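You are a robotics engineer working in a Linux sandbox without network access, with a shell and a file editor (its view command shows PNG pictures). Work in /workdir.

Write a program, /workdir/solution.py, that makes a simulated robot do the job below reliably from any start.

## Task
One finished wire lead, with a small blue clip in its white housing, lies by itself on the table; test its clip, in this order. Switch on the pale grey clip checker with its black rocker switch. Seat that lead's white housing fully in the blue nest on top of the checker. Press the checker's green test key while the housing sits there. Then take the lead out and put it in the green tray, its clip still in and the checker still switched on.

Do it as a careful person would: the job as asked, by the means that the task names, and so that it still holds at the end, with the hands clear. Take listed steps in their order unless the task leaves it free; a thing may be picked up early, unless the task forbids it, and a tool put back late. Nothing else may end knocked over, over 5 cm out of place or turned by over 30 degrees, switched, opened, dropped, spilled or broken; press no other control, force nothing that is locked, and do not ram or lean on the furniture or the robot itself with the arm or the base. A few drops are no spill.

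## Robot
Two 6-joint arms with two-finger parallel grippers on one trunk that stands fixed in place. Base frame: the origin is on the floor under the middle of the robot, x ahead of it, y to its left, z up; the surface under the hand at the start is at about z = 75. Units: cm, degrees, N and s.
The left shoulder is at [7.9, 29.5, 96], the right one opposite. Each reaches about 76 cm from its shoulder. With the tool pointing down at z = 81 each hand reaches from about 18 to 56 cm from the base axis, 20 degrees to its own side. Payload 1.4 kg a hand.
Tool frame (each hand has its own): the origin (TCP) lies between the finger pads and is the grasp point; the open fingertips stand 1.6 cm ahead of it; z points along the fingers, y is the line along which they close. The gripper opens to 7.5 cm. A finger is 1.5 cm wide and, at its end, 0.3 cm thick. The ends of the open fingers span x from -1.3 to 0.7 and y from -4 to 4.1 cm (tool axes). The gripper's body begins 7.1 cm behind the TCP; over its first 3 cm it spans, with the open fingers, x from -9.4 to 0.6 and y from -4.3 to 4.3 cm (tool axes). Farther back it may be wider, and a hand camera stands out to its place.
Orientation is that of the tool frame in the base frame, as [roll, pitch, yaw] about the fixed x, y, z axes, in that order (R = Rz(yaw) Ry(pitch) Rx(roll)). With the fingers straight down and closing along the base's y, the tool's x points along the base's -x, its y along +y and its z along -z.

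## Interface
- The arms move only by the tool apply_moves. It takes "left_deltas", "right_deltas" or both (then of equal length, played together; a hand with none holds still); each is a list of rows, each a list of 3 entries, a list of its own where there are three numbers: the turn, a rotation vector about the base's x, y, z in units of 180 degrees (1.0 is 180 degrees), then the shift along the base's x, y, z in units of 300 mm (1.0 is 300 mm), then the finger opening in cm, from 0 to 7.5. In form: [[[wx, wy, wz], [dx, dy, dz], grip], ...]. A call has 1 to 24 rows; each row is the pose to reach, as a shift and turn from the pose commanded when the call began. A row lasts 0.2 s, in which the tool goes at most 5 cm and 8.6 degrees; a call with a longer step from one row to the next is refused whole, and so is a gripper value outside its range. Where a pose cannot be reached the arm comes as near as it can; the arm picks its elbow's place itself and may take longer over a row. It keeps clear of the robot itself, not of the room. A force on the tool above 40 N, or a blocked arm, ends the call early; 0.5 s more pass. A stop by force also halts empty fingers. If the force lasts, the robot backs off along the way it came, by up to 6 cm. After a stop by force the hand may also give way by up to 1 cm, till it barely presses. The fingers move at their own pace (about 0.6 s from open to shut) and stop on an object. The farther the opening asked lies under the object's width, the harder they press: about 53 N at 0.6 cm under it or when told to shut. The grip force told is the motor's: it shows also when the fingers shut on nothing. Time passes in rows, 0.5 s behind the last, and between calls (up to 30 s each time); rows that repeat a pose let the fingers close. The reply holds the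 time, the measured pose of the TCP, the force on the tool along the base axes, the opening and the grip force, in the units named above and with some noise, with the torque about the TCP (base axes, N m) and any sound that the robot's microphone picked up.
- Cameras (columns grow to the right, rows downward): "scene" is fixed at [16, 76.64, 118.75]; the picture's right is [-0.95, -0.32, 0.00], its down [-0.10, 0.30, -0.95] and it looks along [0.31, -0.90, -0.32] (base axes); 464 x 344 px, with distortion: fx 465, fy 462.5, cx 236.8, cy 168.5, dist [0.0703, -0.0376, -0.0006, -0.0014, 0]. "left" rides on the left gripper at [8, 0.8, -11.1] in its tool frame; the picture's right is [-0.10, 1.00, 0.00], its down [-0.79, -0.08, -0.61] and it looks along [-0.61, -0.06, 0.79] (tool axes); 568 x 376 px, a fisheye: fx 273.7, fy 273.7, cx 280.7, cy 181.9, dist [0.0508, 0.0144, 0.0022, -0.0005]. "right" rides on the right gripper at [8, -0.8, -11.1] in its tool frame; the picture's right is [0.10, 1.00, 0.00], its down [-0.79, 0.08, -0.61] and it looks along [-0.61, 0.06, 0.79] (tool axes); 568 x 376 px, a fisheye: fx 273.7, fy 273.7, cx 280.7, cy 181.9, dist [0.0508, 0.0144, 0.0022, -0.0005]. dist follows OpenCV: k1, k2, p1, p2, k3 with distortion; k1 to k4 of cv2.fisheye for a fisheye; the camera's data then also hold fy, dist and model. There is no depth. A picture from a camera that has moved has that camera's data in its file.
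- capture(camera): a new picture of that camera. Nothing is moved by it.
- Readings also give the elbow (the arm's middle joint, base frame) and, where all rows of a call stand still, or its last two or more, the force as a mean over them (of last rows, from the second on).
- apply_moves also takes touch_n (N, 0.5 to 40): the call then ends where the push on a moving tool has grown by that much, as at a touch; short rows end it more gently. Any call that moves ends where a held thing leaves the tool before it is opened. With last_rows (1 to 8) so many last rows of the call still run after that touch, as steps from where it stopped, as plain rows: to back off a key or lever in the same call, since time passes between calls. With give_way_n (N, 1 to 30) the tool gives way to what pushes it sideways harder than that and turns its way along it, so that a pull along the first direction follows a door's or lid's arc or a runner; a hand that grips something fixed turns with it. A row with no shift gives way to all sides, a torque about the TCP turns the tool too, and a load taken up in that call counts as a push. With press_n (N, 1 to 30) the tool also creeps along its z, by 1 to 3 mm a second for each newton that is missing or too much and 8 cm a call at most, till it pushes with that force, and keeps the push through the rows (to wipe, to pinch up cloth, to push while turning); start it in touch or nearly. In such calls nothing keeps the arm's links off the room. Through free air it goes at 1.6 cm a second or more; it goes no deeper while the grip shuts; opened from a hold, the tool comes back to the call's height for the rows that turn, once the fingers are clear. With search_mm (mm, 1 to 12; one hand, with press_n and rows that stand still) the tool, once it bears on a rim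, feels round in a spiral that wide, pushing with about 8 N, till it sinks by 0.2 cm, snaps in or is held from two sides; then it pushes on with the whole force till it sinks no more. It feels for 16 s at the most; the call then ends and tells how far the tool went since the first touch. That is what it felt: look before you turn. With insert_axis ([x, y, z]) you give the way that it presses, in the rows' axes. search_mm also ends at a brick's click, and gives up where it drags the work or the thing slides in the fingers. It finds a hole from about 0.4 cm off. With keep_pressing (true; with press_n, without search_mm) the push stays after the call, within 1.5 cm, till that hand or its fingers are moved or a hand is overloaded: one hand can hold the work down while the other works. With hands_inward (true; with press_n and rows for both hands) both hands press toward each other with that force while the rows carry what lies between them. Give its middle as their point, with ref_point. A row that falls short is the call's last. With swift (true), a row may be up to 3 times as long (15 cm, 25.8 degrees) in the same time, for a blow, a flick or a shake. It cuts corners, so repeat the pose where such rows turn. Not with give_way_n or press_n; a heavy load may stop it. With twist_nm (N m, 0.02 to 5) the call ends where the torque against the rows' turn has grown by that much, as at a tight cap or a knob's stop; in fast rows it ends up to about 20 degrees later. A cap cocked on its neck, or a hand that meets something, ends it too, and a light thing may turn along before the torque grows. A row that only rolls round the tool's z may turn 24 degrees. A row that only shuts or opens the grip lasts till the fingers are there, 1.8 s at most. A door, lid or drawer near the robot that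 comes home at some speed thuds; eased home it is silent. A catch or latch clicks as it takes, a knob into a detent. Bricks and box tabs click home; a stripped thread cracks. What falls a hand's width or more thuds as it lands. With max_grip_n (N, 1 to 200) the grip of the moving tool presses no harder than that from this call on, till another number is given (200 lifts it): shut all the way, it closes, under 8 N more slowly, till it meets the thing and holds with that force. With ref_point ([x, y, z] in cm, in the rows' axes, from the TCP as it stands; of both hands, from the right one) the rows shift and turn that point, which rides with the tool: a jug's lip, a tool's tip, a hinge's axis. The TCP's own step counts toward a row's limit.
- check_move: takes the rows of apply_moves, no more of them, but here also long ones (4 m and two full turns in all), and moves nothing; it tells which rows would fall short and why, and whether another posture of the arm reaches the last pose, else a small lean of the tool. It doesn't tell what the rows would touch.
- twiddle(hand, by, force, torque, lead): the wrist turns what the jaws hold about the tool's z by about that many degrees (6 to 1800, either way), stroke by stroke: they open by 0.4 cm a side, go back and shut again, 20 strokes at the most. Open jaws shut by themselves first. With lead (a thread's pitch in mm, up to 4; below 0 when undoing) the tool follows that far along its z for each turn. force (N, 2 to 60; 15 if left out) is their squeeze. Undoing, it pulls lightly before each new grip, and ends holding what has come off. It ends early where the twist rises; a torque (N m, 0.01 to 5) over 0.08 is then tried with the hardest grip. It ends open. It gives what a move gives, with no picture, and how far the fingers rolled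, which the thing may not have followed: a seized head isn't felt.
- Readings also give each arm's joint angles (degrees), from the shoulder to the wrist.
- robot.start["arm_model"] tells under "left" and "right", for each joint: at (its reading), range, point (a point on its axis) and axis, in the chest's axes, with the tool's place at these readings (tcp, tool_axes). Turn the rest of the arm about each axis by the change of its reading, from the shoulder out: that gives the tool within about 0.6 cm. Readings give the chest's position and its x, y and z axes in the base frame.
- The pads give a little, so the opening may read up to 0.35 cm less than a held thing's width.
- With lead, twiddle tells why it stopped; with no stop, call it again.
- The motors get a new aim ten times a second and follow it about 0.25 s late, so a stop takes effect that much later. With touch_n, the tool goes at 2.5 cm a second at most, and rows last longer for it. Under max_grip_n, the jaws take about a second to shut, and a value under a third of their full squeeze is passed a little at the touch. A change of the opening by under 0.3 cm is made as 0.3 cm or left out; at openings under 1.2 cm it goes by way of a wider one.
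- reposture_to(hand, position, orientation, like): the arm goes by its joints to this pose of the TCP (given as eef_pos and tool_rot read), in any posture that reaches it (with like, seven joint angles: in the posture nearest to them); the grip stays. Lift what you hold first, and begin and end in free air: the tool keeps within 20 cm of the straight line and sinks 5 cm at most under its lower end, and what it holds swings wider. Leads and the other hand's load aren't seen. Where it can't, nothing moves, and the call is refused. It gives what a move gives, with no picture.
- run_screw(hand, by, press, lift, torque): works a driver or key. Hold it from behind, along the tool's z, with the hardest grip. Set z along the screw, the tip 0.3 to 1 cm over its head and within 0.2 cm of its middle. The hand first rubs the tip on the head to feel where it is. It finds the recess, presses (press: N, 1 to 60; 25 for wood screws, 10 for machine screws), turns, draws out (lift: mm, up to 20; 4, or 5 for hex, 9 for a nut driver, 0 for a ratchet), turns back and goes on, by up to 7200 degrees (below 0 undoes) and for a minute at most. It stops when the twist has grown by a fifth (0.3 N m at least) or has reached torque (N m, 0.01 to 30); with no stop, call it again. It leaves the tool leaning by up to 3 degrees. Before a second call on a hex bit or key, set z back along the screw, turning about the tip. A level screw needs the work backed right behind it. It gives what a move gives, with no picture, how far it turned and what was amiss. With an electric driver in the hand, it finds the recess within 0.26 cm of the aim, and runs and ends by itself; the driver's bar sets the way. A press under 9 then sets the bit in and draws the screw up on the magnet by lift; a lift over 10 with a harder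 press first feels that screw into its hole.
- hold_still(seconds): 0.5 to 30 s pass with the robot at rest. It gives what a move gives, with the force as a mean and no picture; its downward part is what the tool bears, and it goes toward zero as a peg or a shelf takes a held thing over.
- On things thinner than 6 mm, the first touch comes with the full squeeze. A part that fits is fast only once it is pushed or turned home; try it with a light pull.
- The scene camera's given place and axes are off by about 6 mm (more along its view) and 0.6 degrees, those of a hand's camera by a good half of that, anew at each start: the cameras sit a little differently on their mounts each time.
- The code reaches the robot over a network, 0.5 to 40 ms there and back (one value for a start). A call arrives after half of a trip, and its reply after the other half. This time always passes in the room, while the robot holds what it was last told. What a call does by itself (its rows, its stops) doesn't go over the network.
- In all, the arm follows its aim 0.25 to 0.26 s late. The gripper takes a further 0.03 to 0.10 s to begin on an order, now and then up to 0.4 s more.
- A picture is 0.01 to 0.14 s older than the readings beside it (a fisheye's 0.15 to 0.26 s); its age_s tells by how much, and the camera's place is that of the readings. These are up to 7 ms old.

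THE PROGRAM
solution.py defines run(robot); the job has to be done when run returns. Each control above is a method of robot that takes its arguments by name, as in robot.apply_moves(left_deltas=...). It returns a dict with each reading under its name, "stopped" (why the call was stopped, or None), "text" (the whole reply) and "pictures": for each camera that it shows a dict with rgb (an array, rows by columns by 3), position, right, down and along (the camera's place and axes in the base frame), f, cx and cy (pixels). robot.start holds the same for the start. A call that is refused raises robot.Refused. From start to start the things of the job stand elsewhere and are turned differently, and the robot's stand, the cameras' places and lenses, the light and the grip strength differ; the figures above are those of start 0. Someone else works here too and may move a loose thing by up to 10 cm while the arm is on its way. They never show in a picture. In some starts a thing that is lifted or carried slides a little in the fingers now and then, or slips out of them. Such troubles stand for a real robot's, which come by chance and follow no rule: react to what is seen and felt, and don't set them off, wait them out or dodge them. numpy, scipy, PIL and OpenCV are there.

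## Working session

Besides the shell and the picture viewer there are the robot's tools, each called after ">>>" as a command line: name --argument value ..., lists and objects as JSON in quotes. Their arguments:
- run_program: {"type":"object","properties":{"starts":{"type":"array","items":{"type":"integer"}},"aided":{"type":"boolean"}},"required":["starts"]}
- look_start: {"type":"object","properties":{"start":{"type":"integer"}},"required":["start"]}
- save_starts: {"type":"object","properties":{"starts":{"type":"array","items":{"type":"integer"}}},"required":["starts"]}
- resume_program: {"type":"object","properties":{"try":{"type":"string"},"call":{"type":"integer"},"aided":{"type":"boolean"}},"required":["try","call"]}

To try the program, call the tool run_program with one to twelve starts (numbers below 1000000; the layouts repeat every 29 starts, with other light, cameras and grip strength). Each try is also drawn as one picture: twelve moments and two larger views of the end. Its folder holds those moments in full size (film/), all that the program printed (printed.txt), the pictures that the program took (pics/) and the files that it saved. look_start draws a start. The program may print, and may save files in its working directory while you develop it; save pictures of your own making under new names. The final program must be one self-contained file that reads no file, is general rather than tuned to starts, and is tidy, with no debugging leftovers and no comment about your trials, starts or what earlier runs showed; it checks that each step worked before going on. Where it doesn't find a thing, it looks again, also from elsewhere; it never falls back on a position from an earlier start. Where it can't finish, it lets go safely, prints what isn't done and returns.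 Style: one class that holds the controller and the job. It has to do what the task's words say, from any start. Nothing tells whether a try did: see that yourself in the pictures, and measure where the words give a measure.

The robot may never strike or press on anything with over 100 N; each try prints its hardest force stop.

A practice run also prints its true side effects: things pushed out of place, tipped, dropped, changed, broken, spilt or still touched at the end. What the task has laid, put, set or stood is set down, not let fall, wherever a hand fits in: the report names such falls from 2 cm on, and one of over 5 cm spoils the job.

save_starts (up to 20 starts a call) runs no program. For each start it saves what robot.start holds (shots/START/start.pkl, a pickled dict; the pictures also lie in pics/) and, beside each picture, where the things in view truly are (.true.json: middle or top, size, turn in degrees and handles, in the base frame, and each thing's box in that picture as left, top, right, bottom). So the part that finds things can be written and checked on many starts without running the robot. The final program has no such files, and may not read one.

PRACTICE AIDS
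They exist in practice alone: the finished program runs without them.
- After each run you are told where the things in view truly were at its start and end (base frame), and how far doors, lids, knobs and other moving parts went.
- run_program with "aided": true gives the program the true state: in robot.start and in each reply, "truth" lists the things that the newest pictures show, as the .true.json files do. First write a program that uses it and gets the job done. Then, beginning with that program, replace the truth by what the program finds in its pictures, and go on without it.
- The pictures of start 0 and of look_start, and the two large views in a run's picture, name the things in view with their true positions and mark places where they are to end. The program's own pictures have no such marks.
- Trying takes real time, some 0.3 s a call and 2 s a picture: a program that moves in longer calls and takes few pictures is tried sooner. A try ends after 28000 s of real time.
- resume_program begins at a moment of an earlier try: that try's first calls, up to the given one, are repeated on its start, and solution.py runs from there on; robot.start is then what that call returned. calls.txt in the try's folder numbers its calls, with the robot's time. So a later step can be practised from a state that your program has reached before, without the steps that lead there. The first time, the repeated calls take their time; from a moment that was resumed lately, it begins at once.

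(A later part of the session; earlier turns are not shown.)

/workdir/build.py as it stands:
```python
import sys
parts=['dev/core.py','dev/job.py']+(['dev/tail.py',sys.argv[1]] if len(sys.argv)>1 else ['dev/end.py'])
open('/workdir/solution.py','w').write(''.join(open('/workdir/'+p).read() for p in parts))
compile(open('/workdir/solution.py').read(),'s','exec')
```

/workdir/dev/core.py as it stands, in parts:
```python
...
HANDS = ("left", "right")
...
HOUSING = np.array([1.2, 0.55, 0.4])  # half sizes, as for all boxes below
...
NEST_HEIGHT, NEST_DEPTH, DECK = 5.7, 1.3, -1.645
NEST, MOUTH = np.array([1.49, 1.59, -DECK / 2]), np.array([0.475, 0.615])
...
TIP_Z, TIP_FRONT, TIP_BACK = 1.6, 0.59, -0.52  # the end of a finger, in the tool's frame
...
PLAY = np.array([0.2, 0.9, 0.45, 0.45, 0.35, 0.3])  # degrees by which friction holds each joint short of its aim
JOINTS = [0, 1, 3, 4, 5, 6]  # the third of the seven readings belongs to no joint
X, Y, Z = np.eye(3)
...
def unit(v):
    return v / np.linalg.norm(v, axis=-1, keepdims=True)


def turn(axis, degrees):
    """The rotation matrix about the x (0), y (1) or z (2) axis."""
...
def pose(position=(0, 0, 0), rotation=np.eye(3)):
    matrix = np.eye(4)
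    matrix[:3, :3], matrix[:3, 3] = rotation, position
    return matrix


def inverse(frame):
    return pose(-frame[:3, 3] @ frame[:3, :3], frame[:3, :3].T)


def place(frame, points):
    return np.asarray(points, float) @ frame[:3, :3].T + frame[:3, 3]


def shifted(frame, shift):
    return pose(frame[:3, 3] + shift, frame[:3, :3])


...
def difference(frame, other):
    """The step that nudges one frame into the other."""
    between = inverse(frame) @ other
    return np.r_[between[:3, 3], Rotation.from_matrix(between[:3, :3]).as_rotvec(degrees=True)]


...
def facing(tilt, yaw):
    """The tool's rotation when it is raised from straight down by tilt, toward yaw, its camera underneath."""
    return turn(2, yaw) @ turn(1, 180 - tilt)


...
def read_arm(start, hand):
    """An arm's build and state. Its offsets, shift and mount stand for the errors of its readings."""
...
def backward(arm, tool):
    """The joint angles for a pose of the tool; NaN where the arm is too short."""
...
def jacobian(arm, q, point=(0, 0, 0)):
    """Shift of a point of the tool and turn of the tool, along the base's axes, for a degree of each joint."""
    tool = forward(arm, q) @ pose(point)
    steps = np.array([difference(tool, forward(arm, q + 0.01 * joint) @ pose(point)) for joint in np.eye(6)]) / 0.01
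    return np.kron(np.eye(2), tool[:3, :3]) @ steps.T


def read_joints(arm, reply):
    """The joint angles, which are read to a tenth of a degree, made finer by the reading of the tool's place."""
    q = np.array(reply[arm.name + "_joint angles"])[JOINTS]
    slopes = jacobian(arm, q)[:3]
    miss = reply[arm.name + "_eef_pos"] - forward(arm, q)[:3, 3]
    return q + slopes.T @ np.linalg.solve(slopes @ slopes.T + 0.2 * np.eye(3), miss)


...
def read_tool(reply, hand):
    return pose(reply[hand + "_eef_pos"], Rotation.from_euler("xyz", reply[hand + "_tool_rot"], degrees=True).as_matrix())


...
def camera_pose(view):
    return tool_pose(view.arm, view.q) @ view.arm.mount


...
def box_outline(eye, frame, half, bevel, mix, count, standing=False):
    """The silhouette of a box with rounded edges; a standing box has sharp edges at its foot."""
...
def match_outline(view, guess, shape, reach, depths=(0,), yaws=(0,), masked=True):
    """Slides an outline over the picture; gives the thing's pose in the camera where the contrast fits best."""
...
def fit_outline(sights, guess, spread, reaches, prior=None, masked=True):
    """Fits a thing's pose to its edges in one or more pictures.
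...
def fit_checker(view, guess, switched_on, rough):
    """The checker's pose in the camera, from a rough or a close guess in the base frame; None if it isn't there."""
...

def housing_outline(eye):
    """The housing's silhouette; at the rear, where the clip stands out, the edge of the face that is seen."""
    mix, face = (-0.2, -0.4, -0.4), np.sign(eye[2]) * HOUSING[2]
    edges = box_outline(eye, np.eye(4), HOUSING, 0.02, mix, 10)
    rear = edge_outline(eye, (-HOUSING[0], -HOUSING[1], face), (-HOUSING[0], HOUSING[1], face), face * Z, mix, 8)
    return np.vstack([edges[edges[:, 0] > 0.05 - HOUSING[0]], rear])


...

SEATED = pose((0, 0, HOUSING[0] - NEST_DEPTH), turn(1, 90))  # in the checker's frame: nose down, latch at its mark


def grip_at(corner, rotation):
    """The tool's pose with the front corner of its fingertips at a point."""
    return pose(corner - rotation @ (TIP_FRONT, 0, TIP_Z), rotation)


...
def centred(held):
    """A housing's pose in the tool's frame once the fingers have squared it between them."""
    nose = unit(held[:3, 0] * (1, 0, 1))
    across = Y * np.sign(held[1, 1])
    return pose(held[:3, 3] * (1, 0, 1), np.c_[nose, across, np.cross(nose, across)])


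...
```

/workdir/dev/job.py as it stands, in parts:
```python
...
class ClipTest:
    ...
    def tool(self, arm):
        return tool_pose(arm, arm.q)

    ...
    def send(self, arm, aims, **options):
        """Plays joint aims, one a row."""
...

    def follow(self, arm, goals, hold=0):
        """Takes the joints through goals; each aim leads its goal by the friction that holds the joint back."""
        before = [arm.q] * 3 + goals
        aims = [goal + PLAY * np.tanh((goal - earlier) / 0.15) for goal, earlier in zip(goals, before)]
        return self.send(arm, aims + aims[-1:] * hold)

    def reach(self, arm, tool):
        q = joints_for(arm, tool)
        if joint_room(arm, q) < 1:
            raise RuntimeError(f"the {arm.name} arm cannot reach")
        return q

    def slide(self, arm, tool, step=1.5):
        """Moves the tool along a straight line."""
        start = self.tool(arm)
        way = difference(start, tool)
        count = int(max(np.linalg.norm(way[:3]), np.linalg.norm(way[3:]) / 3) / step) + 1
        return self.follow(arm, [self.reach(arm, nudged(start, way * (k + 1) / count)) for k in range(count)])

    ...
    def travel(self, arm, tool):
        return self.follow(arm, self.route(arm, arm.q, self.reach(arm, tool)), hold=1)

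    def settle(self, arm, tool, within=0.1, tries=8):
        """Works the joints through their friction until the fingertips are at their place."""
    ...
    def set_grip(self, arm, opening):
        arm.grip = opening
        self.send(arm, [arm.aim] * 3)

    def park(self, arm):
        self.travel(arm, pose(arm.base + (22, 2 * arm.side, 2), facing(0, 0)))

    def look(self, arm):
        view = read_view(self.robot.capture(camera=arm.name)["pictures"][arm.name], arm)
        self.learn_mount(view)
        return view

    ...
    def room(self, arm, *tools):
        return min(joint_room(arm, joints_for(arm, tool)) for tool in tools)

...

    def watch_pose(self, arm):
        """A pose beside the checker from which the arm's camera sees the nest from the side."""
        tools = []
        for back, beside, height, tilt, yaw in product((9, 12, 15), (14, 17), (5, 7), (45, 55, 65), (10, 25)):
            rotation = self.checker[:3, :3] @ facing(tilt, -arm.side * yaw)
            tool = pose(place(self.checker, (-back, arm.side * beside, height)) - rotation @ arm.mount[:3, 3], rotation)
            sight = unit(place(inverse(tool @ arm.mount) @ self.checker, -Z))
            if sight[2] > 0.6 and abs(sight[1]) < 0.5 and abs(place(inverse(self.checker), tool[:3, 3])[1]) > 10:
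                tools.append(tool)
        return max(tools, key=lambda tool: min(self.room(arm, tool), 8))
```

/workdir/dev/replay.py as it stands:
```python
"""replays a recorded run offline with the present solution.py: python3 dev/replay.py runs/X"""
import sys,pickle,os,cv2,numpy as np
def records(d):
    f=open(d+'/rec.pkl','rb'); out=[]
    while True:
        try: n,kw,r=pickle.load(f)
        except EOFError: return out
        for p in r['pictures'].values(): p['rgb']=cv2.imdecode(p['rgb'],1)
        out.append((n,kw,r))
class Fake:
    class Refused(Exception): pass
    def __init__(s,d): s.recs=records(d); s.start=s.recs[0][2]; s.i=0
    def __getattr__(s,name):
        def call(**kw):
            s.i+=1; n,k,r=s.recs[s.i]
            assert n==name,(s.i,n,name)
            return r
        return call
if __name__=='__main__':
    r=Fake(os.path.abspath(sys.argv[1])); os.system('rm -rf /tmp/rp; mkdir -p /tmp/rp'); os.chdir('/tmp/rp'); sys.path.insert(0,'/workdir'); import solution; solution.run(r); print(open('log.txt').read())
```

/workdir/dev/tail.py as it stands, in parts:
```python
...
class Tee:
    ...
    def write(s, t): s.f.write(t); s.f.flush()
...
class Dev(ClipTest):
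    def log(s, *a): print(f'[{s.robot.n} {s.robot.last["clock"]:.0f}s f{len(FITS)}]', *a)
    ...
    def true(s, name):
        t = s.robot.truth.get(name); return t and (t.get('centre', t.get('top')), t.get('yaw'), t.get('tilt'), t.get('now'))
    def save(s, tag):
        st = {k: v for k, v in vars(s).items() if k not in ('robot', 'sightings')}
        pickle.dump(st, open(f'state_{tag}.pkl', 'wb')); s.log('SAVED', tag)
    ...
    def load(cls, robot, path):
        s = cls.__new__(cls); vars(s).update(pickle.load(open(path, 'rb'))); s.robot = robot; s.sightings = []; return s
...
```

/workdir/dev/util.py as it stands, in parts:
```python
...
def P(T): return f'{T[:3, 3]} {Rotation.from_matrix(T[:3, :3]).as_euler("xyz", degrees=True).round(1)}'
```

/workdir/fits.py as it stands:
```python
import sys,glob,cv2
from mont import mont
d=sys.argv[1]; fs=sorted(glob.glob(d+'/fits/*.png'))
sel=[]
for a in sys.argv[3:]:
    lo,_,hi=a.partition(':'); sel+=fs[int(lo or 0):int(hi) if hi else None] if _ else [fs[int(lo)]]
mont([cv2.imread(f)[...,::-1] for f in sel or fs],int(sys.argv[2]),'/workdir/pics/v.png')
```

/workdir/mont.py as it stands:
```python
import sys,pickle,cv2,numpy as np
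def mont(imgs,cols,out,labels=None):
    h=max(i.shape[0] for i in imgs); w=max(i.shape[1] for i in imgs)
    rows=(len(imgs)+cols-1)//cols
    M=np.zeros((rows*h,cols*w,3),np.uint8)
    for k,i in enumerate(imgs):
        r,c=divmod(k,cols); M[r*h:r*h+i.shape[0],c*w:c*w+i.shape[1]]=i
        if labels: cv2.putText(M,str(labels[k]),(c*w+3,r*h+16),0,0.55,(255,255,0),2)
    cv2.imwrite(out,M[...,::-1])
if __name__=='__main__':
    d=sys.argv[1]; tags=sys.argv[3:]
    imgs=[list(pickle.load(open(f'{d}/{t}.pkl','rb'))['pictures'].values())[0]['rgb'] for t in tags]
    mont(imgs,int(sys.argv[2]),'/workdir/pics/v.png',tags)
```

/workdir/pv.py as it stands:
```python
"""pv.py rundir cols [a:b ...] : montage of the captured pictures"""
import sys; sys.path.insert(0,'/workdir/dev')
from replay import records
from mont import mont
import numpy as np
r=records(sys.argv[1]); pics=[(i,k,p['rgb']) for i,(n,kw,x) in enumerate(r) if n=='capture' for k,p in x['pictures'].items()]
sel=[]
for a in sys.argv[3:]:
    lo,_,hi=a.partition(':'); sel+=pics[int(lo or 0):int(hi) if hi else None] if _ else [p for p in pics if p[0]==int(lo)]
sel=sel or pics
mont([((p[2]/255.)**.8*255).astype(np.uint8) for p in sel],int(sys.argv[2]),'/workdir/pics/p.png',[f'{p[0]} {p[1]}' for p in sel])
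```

View /workdir/pics/p.png

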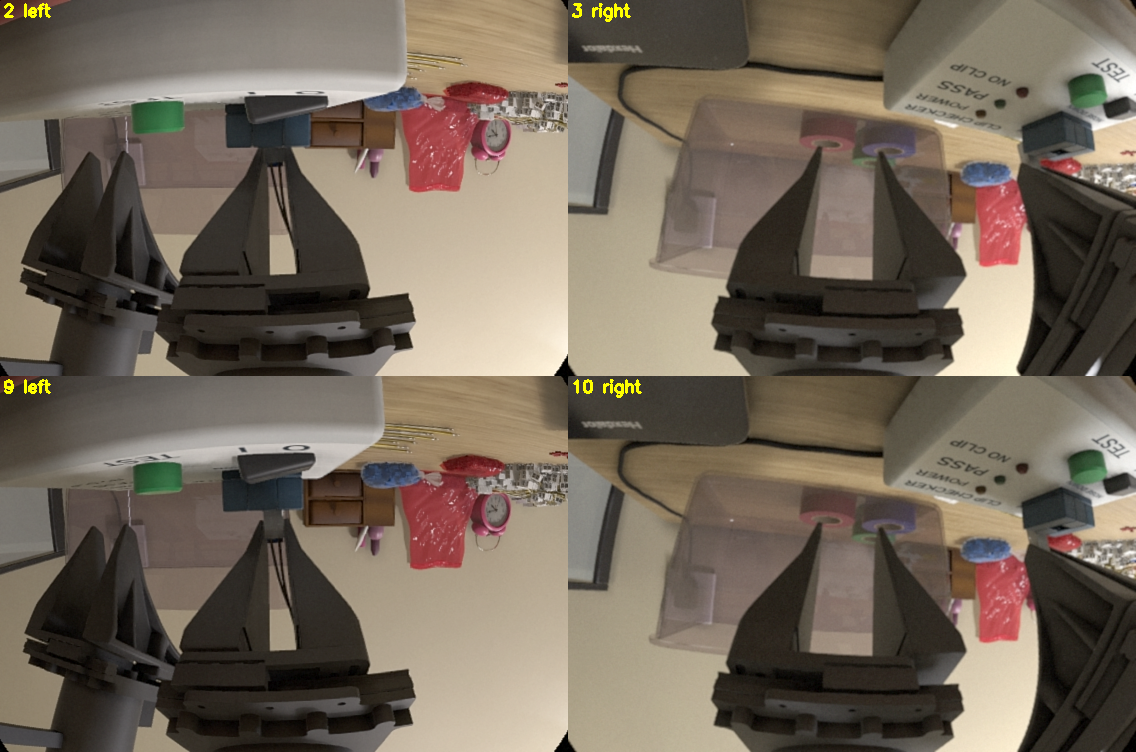

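```bash
cd /workdir
python3 -c "import mujoco" ; cat > dev/t_kp.py <<'EOF'
from util import *
for run in ('runs/008_start17',):
    recs=records('/workdir/'+run); st=recs[0][2]
    arms={h:read_arm(st,h) for h in HANDS}; T={h:read_tool(st,h) for h in HANDS}
    D=[]
    for n,kw,r in recs[1:]:
        if n!='apply_moves': continue
        for h in HANDS:
            rows=kw.get(h+'_deltas')
            if not rows: continue
            w,d,g=rows[-1]; T[h]=pose(T[h][:3,3]+np.array(d)*30,Rotation.from_rotvec(np.array(w)*np.pi).as_matrix()@T[h][:3,:3])
            a=arms[h]; q=read_joints(a,r); aim=backward(a,T[h]); J=jacobian(a,q)
            tau=(J[:3].T@np.array(r[h+'_ft_force'])/100*57.3+J[3:].T@np.array(r[h+'_moment']))
            D.append((aim-q,tau))
            print(h[0],len(rows),aim-q,tau)
    D=np.array(D)
    for k in range(6): print(k,np.polyfit(D[:,0,k],D[:,1,k],1)*[57.3,1],np.corrcoef(D[:,0,k],D[:,1,k])[0,1])
EOF
cd dev && python3 t_kp.py | tail -40
```

```text
l 3 [-0.31 -0.57  0.4  -0.08 -0.49 -0.31] [-0.07  0.12 -0.63 -0.37  0.09 -0.04]
l 24 [ 0.35  0.24 -0.65  0.4   0.48  0.62] [-0.36  0.15  0.3   0.2   0.14 -0.17]
l 16 [ 0.41  0.02 -0.48  0.48  0.74  0.71] [-0.31  0.48  1.39  0.77  0.14 -0.18]
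l 24 [-0.34  0.41 -0.46  0.26 -0.21 -0.55] [ 0.12  0.73  1.76  1.12 -0.1   0.18]
l 19 [-0.18  0.62 -0.58  0.29 -0.18 -0.35] [ 0.    0.49  1.64  1.37 -0.07  0.29]
l 24 [ 0.07  0.52 -0.18 -0.06 -0.01  0.7 ] [ 0.27 -0.3   0.21  0.43 -0.11 -0.02]
l 19 [-0.03  0.43 -0.2   0.   -0.16  0.51] [ 0.66  1.23  2.02  1.46 -0.05 -0.28]
l 24 [ 0.33 -0.66  0.43 -0.21  0.63 -0.21] [ 0.52  0.04 -1.18 -0.87 -0.35  0.07]
l 13 [ 0.43 -0.48  0.29 -0.21  0.72 -0.29] [ 0.35  0.24 -0.6  -0.4  -0.37 -0.03]
l 24 [-0.08 -0.04 -0.35  0.39 -0.31  0.44] [-0.18  0.53  1.7   0.9   0.12 -0.09]
l 4 [-0.19  0.09 -0.57  0.61 -0.22  0.31] [ 0.19 -0.23 -0.24  0.06 -0.09  0.08]
r 24 [ 0.44 -0.77  0.71 -0.59 -0.05  0.06] [-0.31 -0.34 -1.52 -0.85  0.17 -0.05]
r 7 [-0.02 -0.41  0.45 -0.46 -0.52 -0.76] [-0.5  -0.26 -0.73 -0.36  0.21  0.02]
r 24 [ 0.12  0.19 -0.57  0.38  0.24  0.32] [-0.52  0.46  1.1   0.59  0.24 -0.15]
r 16 [ 0.13  0.42 -0.46  0.18  0.26  0.57] [-0.46  0.19  0.56  0.34  0.16 -0.06]
r 24 [-0.23  0.52 -0.92  0.95 -0.38 -0.37] [-0.17  0.85  1.94  1.17  0.    0.15]
r 20 [-0.31  0.66 -0.59  0.47 -0.3  -0.47] [ 0.03  0.73  2.08  1.63 -0.09  0.34]
r 24 [-0.13  0.25 -0.24  0.22 -0.13  0.53] [ 0.23  1.13  2.45  1.82 -0.01 -0.14]
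r 19 [-0.21  0.32 -0.12 -0.02 -0.14  0.42] [ 0.49  1.11  1.95  1.4  -0.02 -0.33]
r 24 [ 0.22 -0.65  0.25 -0.32  0.62 -0.28] [ 0.06 -0.28 -1.27 -0.81 -0.07  0.03]
r 13 [ 0.45 -0.36  0.39 -0.48  0.41  0.1 ] [ 0.42  0.03 -0.62 -0.39 -0.25 -0.01]
r 24 [-0.7   0.44 -0.97  0.46 -0.39 -0.24] [ 0.23  0.33  0.96  0.47 -0.11  0.01]
r 3 [-0.38  0.2  -0.71  0.44 -0.27  0.07] [ 0.19  0.2   1.04  0.66 -0.08  0.01]
l 12 [ 0.2   0.34 -0.01 -0.87  0.25  0.35] [-0.23  0.37  0.99  0.76  0.12 -0.09]
l 12 [ 0.08 -0.49  0.26  0.32 -0.3   0.09] [ 0.24 -0.22 -1.17 -0.8  -0.19  0.11]
r 16 [ 0.06  1.14 -1.18  0.46  0.21  0.17] [-0.13  0.75  1.58  1.22  0.11 -0.14]
r 3 [-0.06  1.03 -0.88  0.38  0.02  0.06] [-0.07  0.58  1.24  0.96  0.05 -0.09]
r 8 [-0.02 -0.6   0.04 -0.15  0.47  0.58] [ 0.07 -0.04 -1.44 -1.2  -0.06  0.1 ]
r 2 [ 0.16  0.68 -0.62  0.29  0.27  0.26] [-0.12  0.36  1.55  1.1   0.05 -0.18]
r 2 [-0.08  0.48 -0.41 -0.04 -0.   -0.12] [-0.09  0.16  0.36  0.25  0.08  0.01]
r 2 [ 0.07 -0.7  -0.18  0.54  0.36  0.19] [-0.26 -0.14 -1.33 -1.08  0.08  0.09]
r 2 [-0.07 -0.33 -0.83  0.55  0.35 -0.12] [-0.07  0.08 -0.26 -0.27  0.02  0.03]
r 2 [ 0.03  0.69 -0.63  0.21  0.18  0.28] [-0.06  0.04  1.11  0.91 -0.02 -0.11]
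r 2 [-0.14  0.68  0.04  0.06 -0.28  0.28] [-0.1  -0.45 -0.36 -0.04  0.07 -0.03]
0 [-10.35   0.  ] -0.1637467039341759
1 [24.17  0.2 ] 0.5252559623248961
2 [-97.87   0.01] -0.6844749742776304
3 [48.49  0.2 ] 0.3896733722489042
4 [-2.71 -0.01] -0.12384723931819487
5 [-11.97  -0.  ] -0.6040989279173499
```

```bash
cd /workdir && cat > dev/e6.py <<'EOF'
def experiment(robot):
    j = Dev.load(robot, '/workdir/dev/st17_hover.pkl'); L, R = j.arms
    j.slide(R, shifted(j.tool(R), 6 * Z)); j.slide(L, shifted(j.tool(L), 6 * Z)); j.park(L)
    j.set_grip(R, 0)
    K = np.radians([80, 80, 80, 10, 10, 10]) * 100
    tip = np.array([TIP_FRONT, 0, TIP_Z])
    T = j.checker @ grip_at((-3.5, -7, DECK), facing(45, 10))
    j.travel(R, shifted(T, 6 * Z)); j.slide(R, shifted(T, 1 * Z))
    fit = fit_checker(j.look(R), j.checker, False, False)
    j.slide(R, shifted(T, -0.2 * Z), 0.3); j.save('deck')
    q0 = R.q.copy(); out = []
    for F in ((0, 0, -1), (0, 0, -2), (0, 0, -4), (0, 0, -6), (0, 0, -8), (0, 3, -8), (0, -3, -8), (3, 0, -8), (-3, 0, -8), (0, 0, -8), (0, 0, -4), (0, 0, -1)):
        J = jacobian(R, q0, tip)[:3] * 57.3
        aim = q0 + J.T @ F / K
        j.send(R, [(R.aim + aim) / 2, aim]); j.send(R, [aim] * 3)
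        j.log(F, 'tip', place(inverse(j.checker) @ j.tool(R), tip), 'lead', R.aim - R.q, 'F', robot.last['right_mean force'], robot.last['right_moment'])
        out.append((F, R.aim.copy(), R.q.copy(), robot.last['right_mean force'], robot.last['right_moment']))
    pickle.dump(out, open('k.pkl', 'wb'))
    j.look(R)
EOF
python3 build.py dev/e6.py
```

```text
(no output)
```

>>> resume_program --try "011_start17" --call 92

```text
start 17: the program ran to its end; ended at 224 s after 33 calls; force stops 0; side effects: lead done is still touched; clip checker is still touched; lead done/wire00 is still touched; picture: runs/013_start17/film.png
truly, at the start (base frame, cm): checker power switch middle [53.8, 0.3, 79.1], turned to -12.0 degrees (shut -12.0, open 12.0); finished wire lead middle [34.2, -8.0, 75.4], turned -90.0 degrees; checker nest top [57.7, -0.3, 79.4], turned -90.0 degrees; checker test key middle [53.8, -3.5, 79.4], slid to -0.0 (shut 0.0, open 0.3); pass tray middle [49.7, 15.4, 76.3], turned -127.0 degrees; rework tray middle [45.3, -7.7, 76.3], turned -90.0 degrees; parts scale tare button middle [43.9, -31.4, 76.9], slid to -0.0 (shut 0.0, open 0.2); parts scale middle [52.5, -25.9, 75.9], turned -90.0 degrees; clip checker middle [56.5, -3.5, 77.8], turned -90.0 degrees; flexible wire lead middle [62.8, -1.2, 75.4], turned -178.0 degrees; flexible wire lead middle [64.1, -1.8, 75.4], turned 179.0 degrees; flexible wire lead middle [52.5, 31.0, 78.3], turned 122.0 degrees; flexible wire lead middle [65.4, -2.4, 75.4], turned 177.0 degrees; flexible wire lead middle [66.7, -3.0, 75.4], turned 175.0 degrees; flexible wire lead middle [55.1, 31.0, 77.5], turned 135.0 degrees; flexible wire lead middle [68.1, -1.2, 75.4], turned 173.0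 degrees
truly, at the end (base frame, cm): checker power switch middle [53.8, 0.3, 79.1], turned to -12.0 degrees (shut -12.0, open 12.0); finished wire lead middle [26.7, 32.0, 96.7], turned -88.0 degrees; checker nest top [57.7, -0.3, 79.4], turned -90.0 degrees; checker test key middle [53.8, -3.5, 79.4], slid to -0.0 (shut 0.0, open 0.3); pass tray middle [49.7, 15.4, 76.3], turned -127.0 degrees; retainer clip middle [27.6, 32.0, 97.2], turned -88.0 degrees; clip checker middle [56.5, -3.5, 77.8], turned -90.0 degrees; rework tray middle [45.3, -7.7, 76.3], turned -90.0 degrees; flexible wire lead middle [65.4, -2.4, 75.4], turned 177.0 degrees; flexible wire lead middle [66.7, -3.0, 75.4], turned 175.0 degrees; flexible wire lead middle [68.1, -1.2, 75.4], turned 173.0 degrees; parts scale middle [52.5, -25.9, 75.9], turned -90.0 degrees; insulating tape roll middle [75.0, -4.0, 76.3], turned -90.0 degrees; insulating tape roll middle [75.5, -10.7, 76.3], turned -90.0 degrees; smoky storage box middle [78.5, -11.5, 82.5], turned -90.0 degrees; parts scale tare button middle [43.9, -31.4, 76.9], slid to -0.0 (shut 0.0, open 0.2)
truly, parts that move: checker power switch turns from -12 (shut) to 12 (open) degrees: -12 at the start, -12 to -12 on the way, -12 at the end; checker test key slides from 0 (shut) to 3 (open) mm: -0 at the start, -0 to -0 on the way, -0 at the end; parts scale tare button slides from 0 (shut) to 2 (open) mm: -0 at the start, -0 to -0 on the way, -0 at the end
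```

```bash
cd /workdir && cat runs/013_start17/log.txt
```

```text
[8 199s f1] SAVED deck
[10 201s f1] (0, 0, -1) tip [-3.48 -7.23 -1.44] lead [ 0.14  0.43  0.2   0.79 -0.07 -0.02] F [2.59, 1.22, 1.59] [-0.04, 0.09, 0.02]
[12 203s f1] (0, 0, -2) tip [-3.54 -7.17 -1.46] lead [ 0.05  0.78  0.46  1.53 -0.17 -0.04] F [-0.7, -0.92, 1.83] [0.07, -0.05, 0.04]
[14 205s f1] (0, 0, -4) tip [-3.54 -7.22 -1.53] lead [ 0.08  1.44  0.96  3.16 -0.35  0.12] F [-0.04, -0.22, 3.58] [0.0, 0.0, 0.03]
[16 207s f1] (0, 0, -6) tip [-3.56 -7.28 -1.57] lead [ 0.16  2.08  1.77  4.21 -0.43  0.07] F [-1.53, -0.4, 5.8] [-0.04, -0.01, -0.03]
[18 209s f1] (0, 0, -8) tip [-3.66 -7.18 -1.65] lead [ 0.01  2.72  2.35  5.63 -0.63  0.04] F [-1.87, -1.61, 7.68] [0.04, -0.09, 0.03]
[20 211s f1] (0, 3, -8) tip [-3.71 -7.01 -1.64] lead [ 0.94  2.58  1.89  4.12 -3.32  0.79] F [-1.29, -3.71, 7.97] [-0.03, -0.09, 0.01]
[22 213s f1] (0, -3, -8) tip [-3.5  -7.59 -1.66] lead [-0.79  2.88  2.59  7.54  1.58 -0.71] F [1.32, 2.49, 7.74] [0.01, -0.01, 0.1]
[24 215s f1] (3, 0, -8) tip [-3.48 -7.45 -1.6 ] lead [-0.29  2.48  1.23  3.12  0.08 -0.06] F [-1.66, 0.65, 8.2] [-0.01, 0.04, -0.03]
[26 217s f1] (-3, 0, -8) tip [-3.86 -7.2  -1.77] lead [ 0.32  3.21  2.28  9.67 -2.11  0.13] F [4.72, 0.66, 8.02] [-0.01, -0.03, 0.02]
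[28 220s f1] (0, 0, -8) tip [-3.61 -7.33 -1.67] lead [ 0.06  2.78  1.95  6.24 -1.01 -0.07] F [-2.65, -1.51, 7.64] [0.01, -0.11, -0.03]
[30 222s f1] (0, 0, -4) tip [-3.53 -7.3  -1.54] lead [ 0.07  1.45  0.87  3.27 -0.65  0.02] F [1.16, 0.8, 4.66] [-0.04, -0.03, -0.02]
[32 224s f1] (0, 0, -1) tip [-3.44 -7.35 -1.45] lead [ 0.16  0.45  0.01  1.1  -0.38  0.08] F [0.28, 1.04, 1.46] [0.05, -0.07, -0.05]
real time 103
```

```bash
cd /workdir
python3 - <<'EOF'
import re
p='/workdir/dev/core.py'; s=open(p).read()
s=s.replace("""JOINTS = [0, 1""","""STIFFNESS = np.array([2.44, 2.44, 2.44, 0.305, 0.305, 0.305])  # of the joints, in N cm a square degree
JOINTS = [0, 1""")
s=s.replace('''def housing_outline(eye):''','''def nose_outline(eye):
    """The part of the housing's silhouette that stands out from a grip on its rear end."""
    edges = box_outline(eye, np.eye(4), HOUSING, 0.02, (-0.6, -0.3, -0.1), 16)
    return edges[edges[:, 0] > 0.1]


def housing_outline(eye):''')
s=s.replace('''def grip_at(corner''','''def entering(side, corner, lean):
    """The housing's pose in the checker's frame as it leans, by a share of its full lean, on a corner of its nose.

    The corner's place counts from the corner of the mouth that it is to find."""
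    signs = np.array([1, side, 1])
    tilt = turn(1, lean * LEAN[0]) @ turn(0, -side * lean * LEAN[1])
    return pose(signs * (np.r_[MOUTH, 0] + corner), tilt @ SEATED[:3, :3]) @ pose(-signs * HOUSING)


def grip_at(corner''')
s=s.replace('''latch at its mark
''','''latch at its mark
LEAN = (7, 9)
''')
open(p,'w').write(s)
p='/workdir/dev/job.py'; s=open(p).read()
s=s.replace('''    def follow(self, arm, goals, hold=0):
        """Takes the joints through goals; each aim leads its goal by the friction that holds the joint back."""
        before = [arm.q] * 3 + goals
        aims = [goal + PLAY * np.tanh((goal - earlier) / 0.15) for goal, earlier in zip(goals, before)]
        return self.send(arm, aims + aims[-1:] * hold)
''','''    def follow(self, arm, goals, hold=0, loads=0.0):
        """Takes the joints through goals; each aim leads its goal by the friction that holds the joint back."""
        before = [arm.q] * 3 + goals
        aims = list(np.array([goal + PLAY * np.tanh((goal - earlier) / 0.15) for goal, earlier in zip(goals, before)]) + loads)
        return self.send(arm, aims + aims[-1:] * hold)

    def push(self, arm, point, stages, hold=0):
        """Goes through stages, each a pose, the force that a point of the tool is to exert there, and its rows."""
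        goal, load, goals, loads = arm.q, arm.load, [], []
        for tool, force, rows in stages:
            next_goal = self.reach(arm, tool)
            next_load = force @ jacobian(arm, next_goal, point)[:3] / STIFFNESS * 57.3
            goals += list(np.linspace(goal, next_goal, rows + 1)[1:])
            loads += list(np.linspace(load, next_load, rows + 1)[1:])
            goal, load = next_goal, next_load
        arm.load = load
        return self.follow(arm, goals, hold, np.array(loads))
''')
s=s[:s.index('    def watch_pose')]+'''    def watch_pose(self, arm):
        """A pose beside the checker from which the arm's camera sees the nest from the side."""
        tools = []
        for back, beside, height, tilt, yaw in product((6, 9, 12, 15), (15, 18), (11, 13), (25, 35, 45, 55), (10, 25)):
            rotation = self.checker[:3, :3] @ facing(tilt, -arm.side * yaw)
            tool = pose(place(self.checker, (-back, arm.side * beside, height)) - rotation @ arm.mount[:3, 3], rotation)
            sight = unit(place(inverse(tool @ arm.mount) @ self.checker, -Z))
            if sight[2] > 0.7 and abs(sight[1]) < 0.4 and abs(place(inverse(self.checker), tool[:3, 3])[1]) > 11:
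                tools.append(tool)
        return max(tools, key=lambda tool: min(self.room(arm, tool), 8))
'''
open(p,'w').write(s)
s=open('/workdir/dev/core.py').read()
s=s.replace("""STIFFNESS = np.array([2.44, 2.44, 2.44, 0.305, 0.305, 0.305])  # of the joints, in N cm a square degree""","""STIFFNESS = np.array([8000, 8000, 8000, 1000, 1000, 1000]) * np.radians(1)  # of the joints, in N cm a degree""")
open('/workdir/dev/core.py','w').write(s)
EOF
cat > dev/e7.py <<'EOF'
def experiment(robot):
    j = Dev.load(robot, '/workdir/dev/st17_hover.pkl'); L, R = j.arms; L.load = np.zeros(6)
    W = j.watch_pose(R); j.log(P(W), P(inverse(j.checker) @ W @ R.mount))
    j.slide(R, W)
    def measure(tag, update=True):
        v = j.look(L); own = fit_checker(v, j.checker, False, False)
        w = j.look(R); side = fit_checker(w, j.checker, False, False)
        nest = camera_pose(v) @ own.pose
        guess = inverse(nest) @ j.tool(L) @ L.held
        start = inverse(side.pose) @ match_outline(w, side.pose @ guess, nose_outline, 6)
        fit = fit_outline([(w, side.pose, nose_outline)], start, [.4, .03, .4, .3, 4, .3], (3, 2, 1.5), guess)
        if update: L.held = centred(inverse(j.tool(L)) @ nest @ fit.pose)
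        j.log(tag, 'shares', np.array([own.share, side.share, fit.share]), 'diff', difference(guess, fit.pose), 'nose', place(fit.pose, (1.2, 0, 0)), j.true('finished wire lead'))
        return nest
    nest = measure('hover', False)
    def at(corner, lean): return nest @ entering(1, np.array(corner), lean) @ inverse(L.held)
    def state(tag):
        H = inverse(nest) @ j.tool(L) @ L.held
        j.log(tag, 'corner', place(H, HOUSING) - np.r_[MOUTH, 0], 'rot', difference(SEATED, H)[3:], 'lead', L.aim - L.q, 'F', robot.last['left_ft_force'])
    for trial, (dx, dy) in enumerate([(-.35, -.4)]):
        j.slide(L, at((dx, dy, 1.0), 1), .5); j.settle(L, at((dx, dy, 1.0), 1), .2); state('high')
        nest = measure('high')
        j.slide(L, at((dx, dy, .35), 1), .5); j.settle(L, at((dx, dy, .35), 1), .15); state('entry')
        nest = measure('entry'); j.save('entry')
        nose = place(L.held, (1.2, 0, 0)); Rn = nest[:3, :3]
        j.push(L, nose, [(at((dx, dy, -.2), 1), Rn @ (0, 0, 0), 4), (at((dx, dy, -.2), 1), Rn @ (0, 0, -1), 2)]); state('down'); measure('down', False)
        j.push(L, nose, [(at((.2, .25, -.35), 1), Rn @ (.5, .8, -1.5), 6)]); state('corner'); measure('corner', False)
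        j.push(L, nose, [(at((.1, .1, -.7), 0), Rn @ (.5, .8, -1.5), 6)]); state('upright'); j.look(R)
        j.push(L, nose, [(at((-.05, -.05, -1.3), 0), Rn @ (0, 0, -3), 6)]); state('deep'); j.look(R); j.log(j.true('finished wire lead'))
        j.push(L, nose, [(at((-.05, -.05, -1.3), 0), Rn @ (0, 0, -8), 3)], 2); state('home'); j.look(R); j.look(L); j.log(j.true('finished wire lead'))
        j.nest = nest; j.save('home')
EOF
python3 - <<'EOF'
import sys; sys.path[:0]=['/workdir/dev']
from util import *
st=pickle.load(open('/workdir/dev/st17_hover.pkl','rb')); a=st['arms'][0]
J=jacobian(a,a.q,(0.59,0,1.6))[:3]
print(np.array([0,0,-8])@J*57.3/STIFFNESS)
EOF
python3 build.py dev/e7.py
```

```text
[-0.    3.31  2.18  6.89 -2.12 -0.07]
```

>>> resume_program --try "011_start17" --call 92 --aided true

```text
start 17: the program ran to its end; ended at 201 s after 23 calls; force stops 0; side effects: lead done is still touched; picture: runs/014_start17/film.png
truly, at the start (base frame, cm): checker power switch middle [53.8, 0.3, 79.1], turned to -12.0 degrees (shut -12.0, open 12.0); finished wire lead middle [34.2, -8.0, 75.4], turned -90.0 degrees; checker nest top [57.7, -0.3, 79.4], turned -90.0 degrees; checker test key middle [53.8, -3.5, 79.4], slid to -0.0 (shut 0.0, open 0.3); pass tray middle [49.7, 15.4, 76.3], turned -127.0 degrees; rework tray middle [45.3, -7.7, 76.3], turned -90.0 degrees; parts scale tare button middle [43.9, -31.4, 76.9], slid to -0.0 (shut 0.0, open 0.2); parts scale middle [52.5, -25.9, 75.9], turned -90.0 degrees; clip checker middle [56.5, -3.5, 77.8], turned -90.0 degrees; flexible wire lead middle [62.8, -1.2, 75.4], turned -178.0 degrees; flexible wire lead middle [64.1, -1.8, 75.4], turned 179.0 degrees; flexible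 wire lead middle [52.5, 31.0, 78.3], turned 122.0 degrees; flexible wire lead middle [65.4, -2.4, 75.4], turned 177.0 degrees; flexible wire lead middle [66.7, -3.0, 75.4], turned 175.0 degrees; flexible wire lead middle [55.1, 31.0, 77.5], turned 135.0 degrees; flexible wire lead middle [68.1, -1.2, 75.4], turned 173.0 degrees
truly, at the end (base frame, cm): checker power switch middle [53.8, 0.3, 79.1], turned to -12.0 degrees (shut -12.0, open 12.0); finished wire lead middle [57.3, -0.2, 81.9], turned -88.0 degrees; checker nest top [57.7, -0.3, 79.4], turned -90.0 degrees; checker test key middle [53.8, -3.5, 79.4], slid to -0.0 (shut 0.0, open 0.3); pass tray middle [49.7, 15.4, 76.3], turned -127.0 degrees; retainer clip middle [57.4, -0.2, 82.9], turned -88.0 degrees; clip checker middle [56.5, -3.5, 77.8], turned -90.0 degrees; flexible wire lead middle [62.8, -1.2, 75.4], turned -178.0 degrees; flexible wire lead middle [64.1, -1.8, 75.4], turned 179.0 degrees; flexible wire lead middle [65.4, -2.4, 75.4], turned 177.0 degrees; flexible wire lead middle [66.7, -3.0, 75.4], turned 175.0 degrees; flexible wire lead middle [68.1, -1.2, 75.4], turned 173.0 degrees; rework tray middle [45.3, -7.7, 76.3], turned -90.0 degrees; insulating tape roll middle [75.5, -10.7, 76.3], turned -90.0 degrees; smoky storage box middle [78.5, -11.5, 82.5], turned -90.0 degrees; insulating tape roll middle [75.0, -4.0, 76.3], turned -90.0 degrees
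truly, parts that move: checker power switch turns from -12 (shut) to 12 (open) degrees: -12 at the start, -12 to -12 on the way, -12 at the end; checker test key slides from 0 (shut) to 3 (open) mm: -0 at the start, -0 to -0 on the way, -0 at the end; parts scale tare button slides from 0 (shut) to 2 (open) mm: -0 at the start, -0 to -0 on the way, -0 at the end
```

```bash
cd /workdir && cat runs/014_start17/log.txt; python3 fits.py runs/014_start17 5
```

```text
[0 186s f0] [ 63.29 -12.5   87.28] [-180.    35.  -155.4] [ -6. -18.  11.] [107.4   3.2 119.7]
[3 188s f3] hover shares [0.84 0.82 0.43] diff [ 0.43 -0.    0.48  0.    1.76  0.  ] nose [0.52 0.3  0.95] ([57.7, 0.0, 83.4], -88.0, 1, None)
[4 190s f3] high corner [-0.26 -0.32  0.95] rot [-0.62  7.02 -9.01] lead [-0.07  0.32 -0.31  0.42 -0.28  0.32] F [0.6, -1.0, -0.6]
[6 190s f6] high shares [0.87 0.78 0.33] diff [ 0.4  -0.    0.25 -0.    0.92  0.  ] nose [-0.19 -0.5   0.64] ([57.4, -0.5, 83.0], -87.0, 11, None)
[8 192s f6] entry corner [-0.28 -0.45  0.28] rot [-0.46  6.82 -9.28] lead [ 0.07 -0.93 -0.51  0.19 -0.06 -0.32] F [1.3, -1.7, -0.5]
[10 192s f9] entry shares [0.89 0.77 0.28] diff [-0.15 -0.    0.33 -0.    0.58 -0.01] nose [ 0.16 -0.33  0.47] ([57.4, -0.4, 82.8], -87.0, 11, None)
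[10 192s f9] SAVED entry
[11 194s f9] down corner [-0.47 -0.33 -0.58] rot [-0.73  7.14 -8.75] lead [ 0.05 -0.23  0.47  0.68 -0.11 -0.32] F [0.5, -0.1, -0.6]
[13 194s f12] down shares [0.79 0.72 0.65] diff [ 0.21 -0.    0.31  0.01 -3.37  0.01] nose [ 0.11 -0.18 -0.59] ([56.9, -0.2, 82.0], -87.0, 10, None)
[14 196s f12] corner corner [-0.19  0.11 -0.61] rot [-0.14  7.82 -8.98] lead [-0.73  0.82 -0.1   0.56  1.06 -0.76] F [-2.8, -0.4, 2.5]
[16 196s f15] corner shares [0.76 0.8  0.74] diff [ 0.32 -0.    0.42  0.02 -2.85  0.01] nose [ 0.3  -0.02 -0.69] ([57.1, 0.0, 82.0], -87.0, 11, None)
[17 198s f15] upright corner [ 0.14  0.21 -0.52] rot [-0.4  -0.18  0.37] lead [-0.28  1.59  1.15  0.61  0.32 -0.59] F [1.4, -2.6, 3.4]
[19 199s f15] deep corner [ 0.13  0.06 -0.63] rot [-0.43 -0.72  0.03] lead [ 0.11  2.75  1.21  2.29 -1.78  0.22] F [-5.7, 4.9, 7.4]
[20 199s f15] ([57.3, -0.1, 81.9], -88.0, 3, None)
[21 201s f15] home corner [-0.02 -0.08 -0.77] rot [-0.18 -0.4   0.36] lead [-0.18  4.65  2.32  6.8  -3.23  0.26] F [-2.1, 2.4, 10.9]
[23 201s f15] ([57.3, -0.2, 81.9], -88.0, 3, None)
[23 201s f15] SAVED home
real time 65
```

View /workdir/pics/v.png

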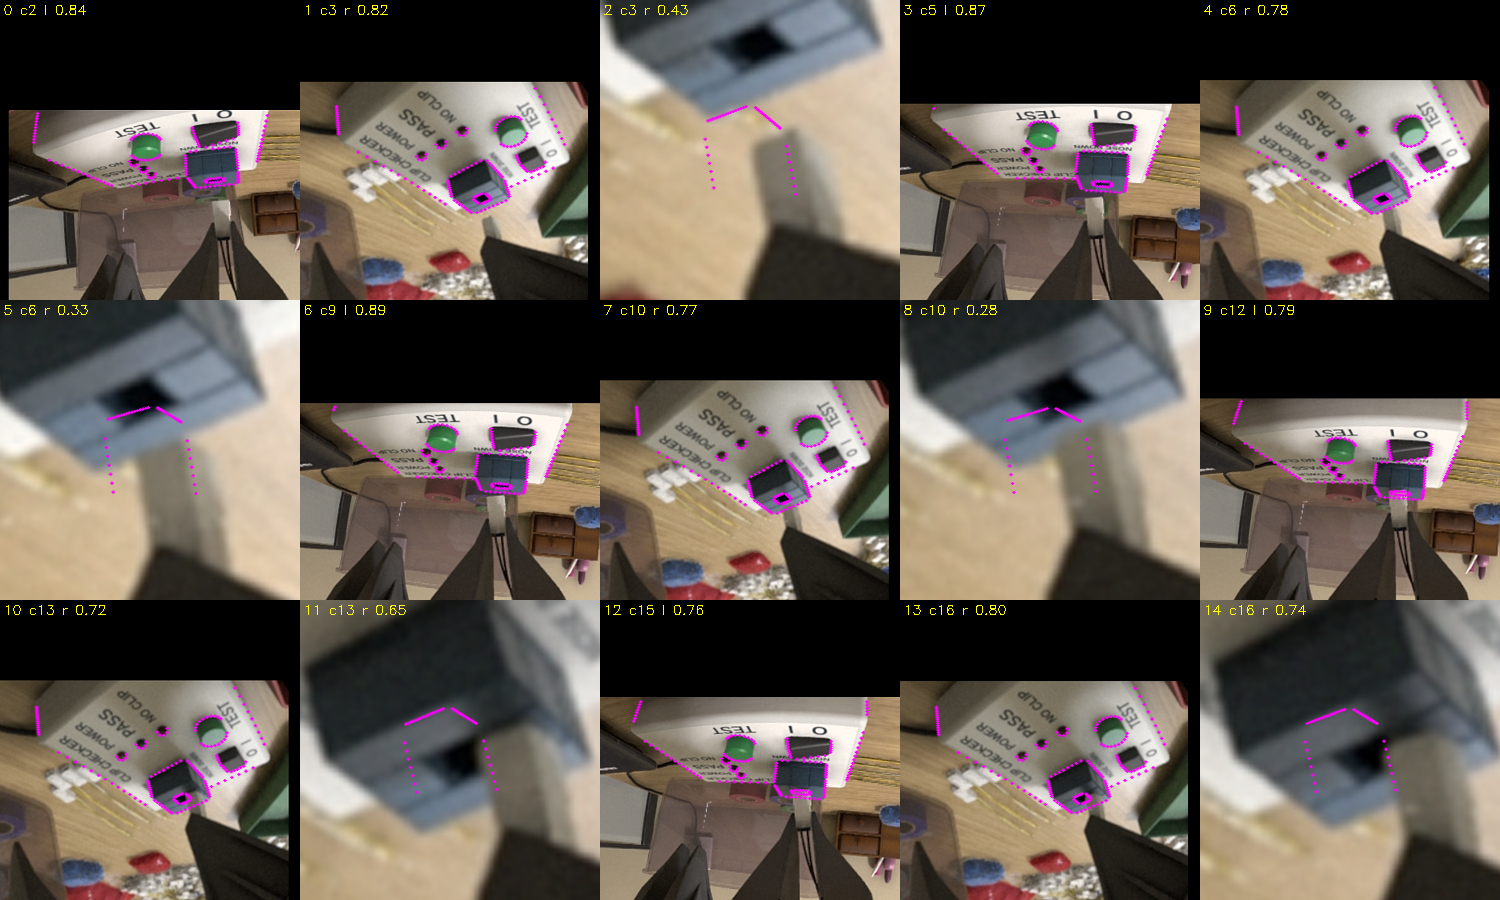

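```bash
cd /workdir && cat runs/010_start17/log.txt; python3 pv.py runs/010_start17 3
```

```text
[16 146s f2] picked 0.96 [0.73 0.   1.64] [180.   -9.3 180. ] [0.83 0.   1.15] [180. -10. 180.]
[17 146s f2] [34.67 -8.11 82.71] [-0.  -0.5  1. ] ([34.2, -7.9, 83.0], -90.0, 90, None)
[17 146s f2] meet [42.  0. 92.] [ 30.  60. -40.]
[20 157s f2] SAVED meet
[26 162s f2] 5 err [-0.11  0.01  0.1 ] [-0.05 -0.25 -0.36 -0.41  0.1  -0.31]
[27 162s f3] seen 0.8333333333333334 [-0.37 -0.09  0.48  1.78 -0.38 -0.79] [0.05 0.01 0.16 1.3  1.74 0.65] [41.95 -0.34 92.29] [ 29.   60.4 -43.1] ([41.8, -0.1, 92.0], -157.0, 29, None)
[29 164s f3] 2 err [-0.02 -0.06 -0.1 ] [-0.07 -1.24  0.21  0.21 -0.11 -0.44]
[30 164s f4] seen 0.9375 [-0.39 -0.13  0.61  3.48 -0.11 -0.71] [0.03 0.01 0.12 1.11 1.84 0.49] [41.94 -0.46 92.35] [ 31.   60.6 -42.7] ([41.8, -0.1, 92.0], -157.0, 29, None)
[33 166s f4] 0 err [ 0.03 -0.05 -0.07] [ 0.11  0.56  0.19 -0.04 -0.02 -0.13]
[34 166s f5] seen 0.9166666666666666 [-0.35 -0.09  0.73  4.94  0.19 -1.07] [0.02 0.01 0.09 1.01 1.88 0.41] [42.02 -0.56 92.36] [ 32.2  61.  -43.1] ([41.8, -0.1, 92.0], -157.0, 29, None)
[36 167s f5] closed 0.98
[43 171s f6] held 0.7916666666666666 [-0.09  0.02  0.18  1.22  0.04 -0.34] 0.98 ([41.8, -0.1, 92.0], -157.0, 29, None)
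[43 171s f6] SAVED handed
real time 102
```

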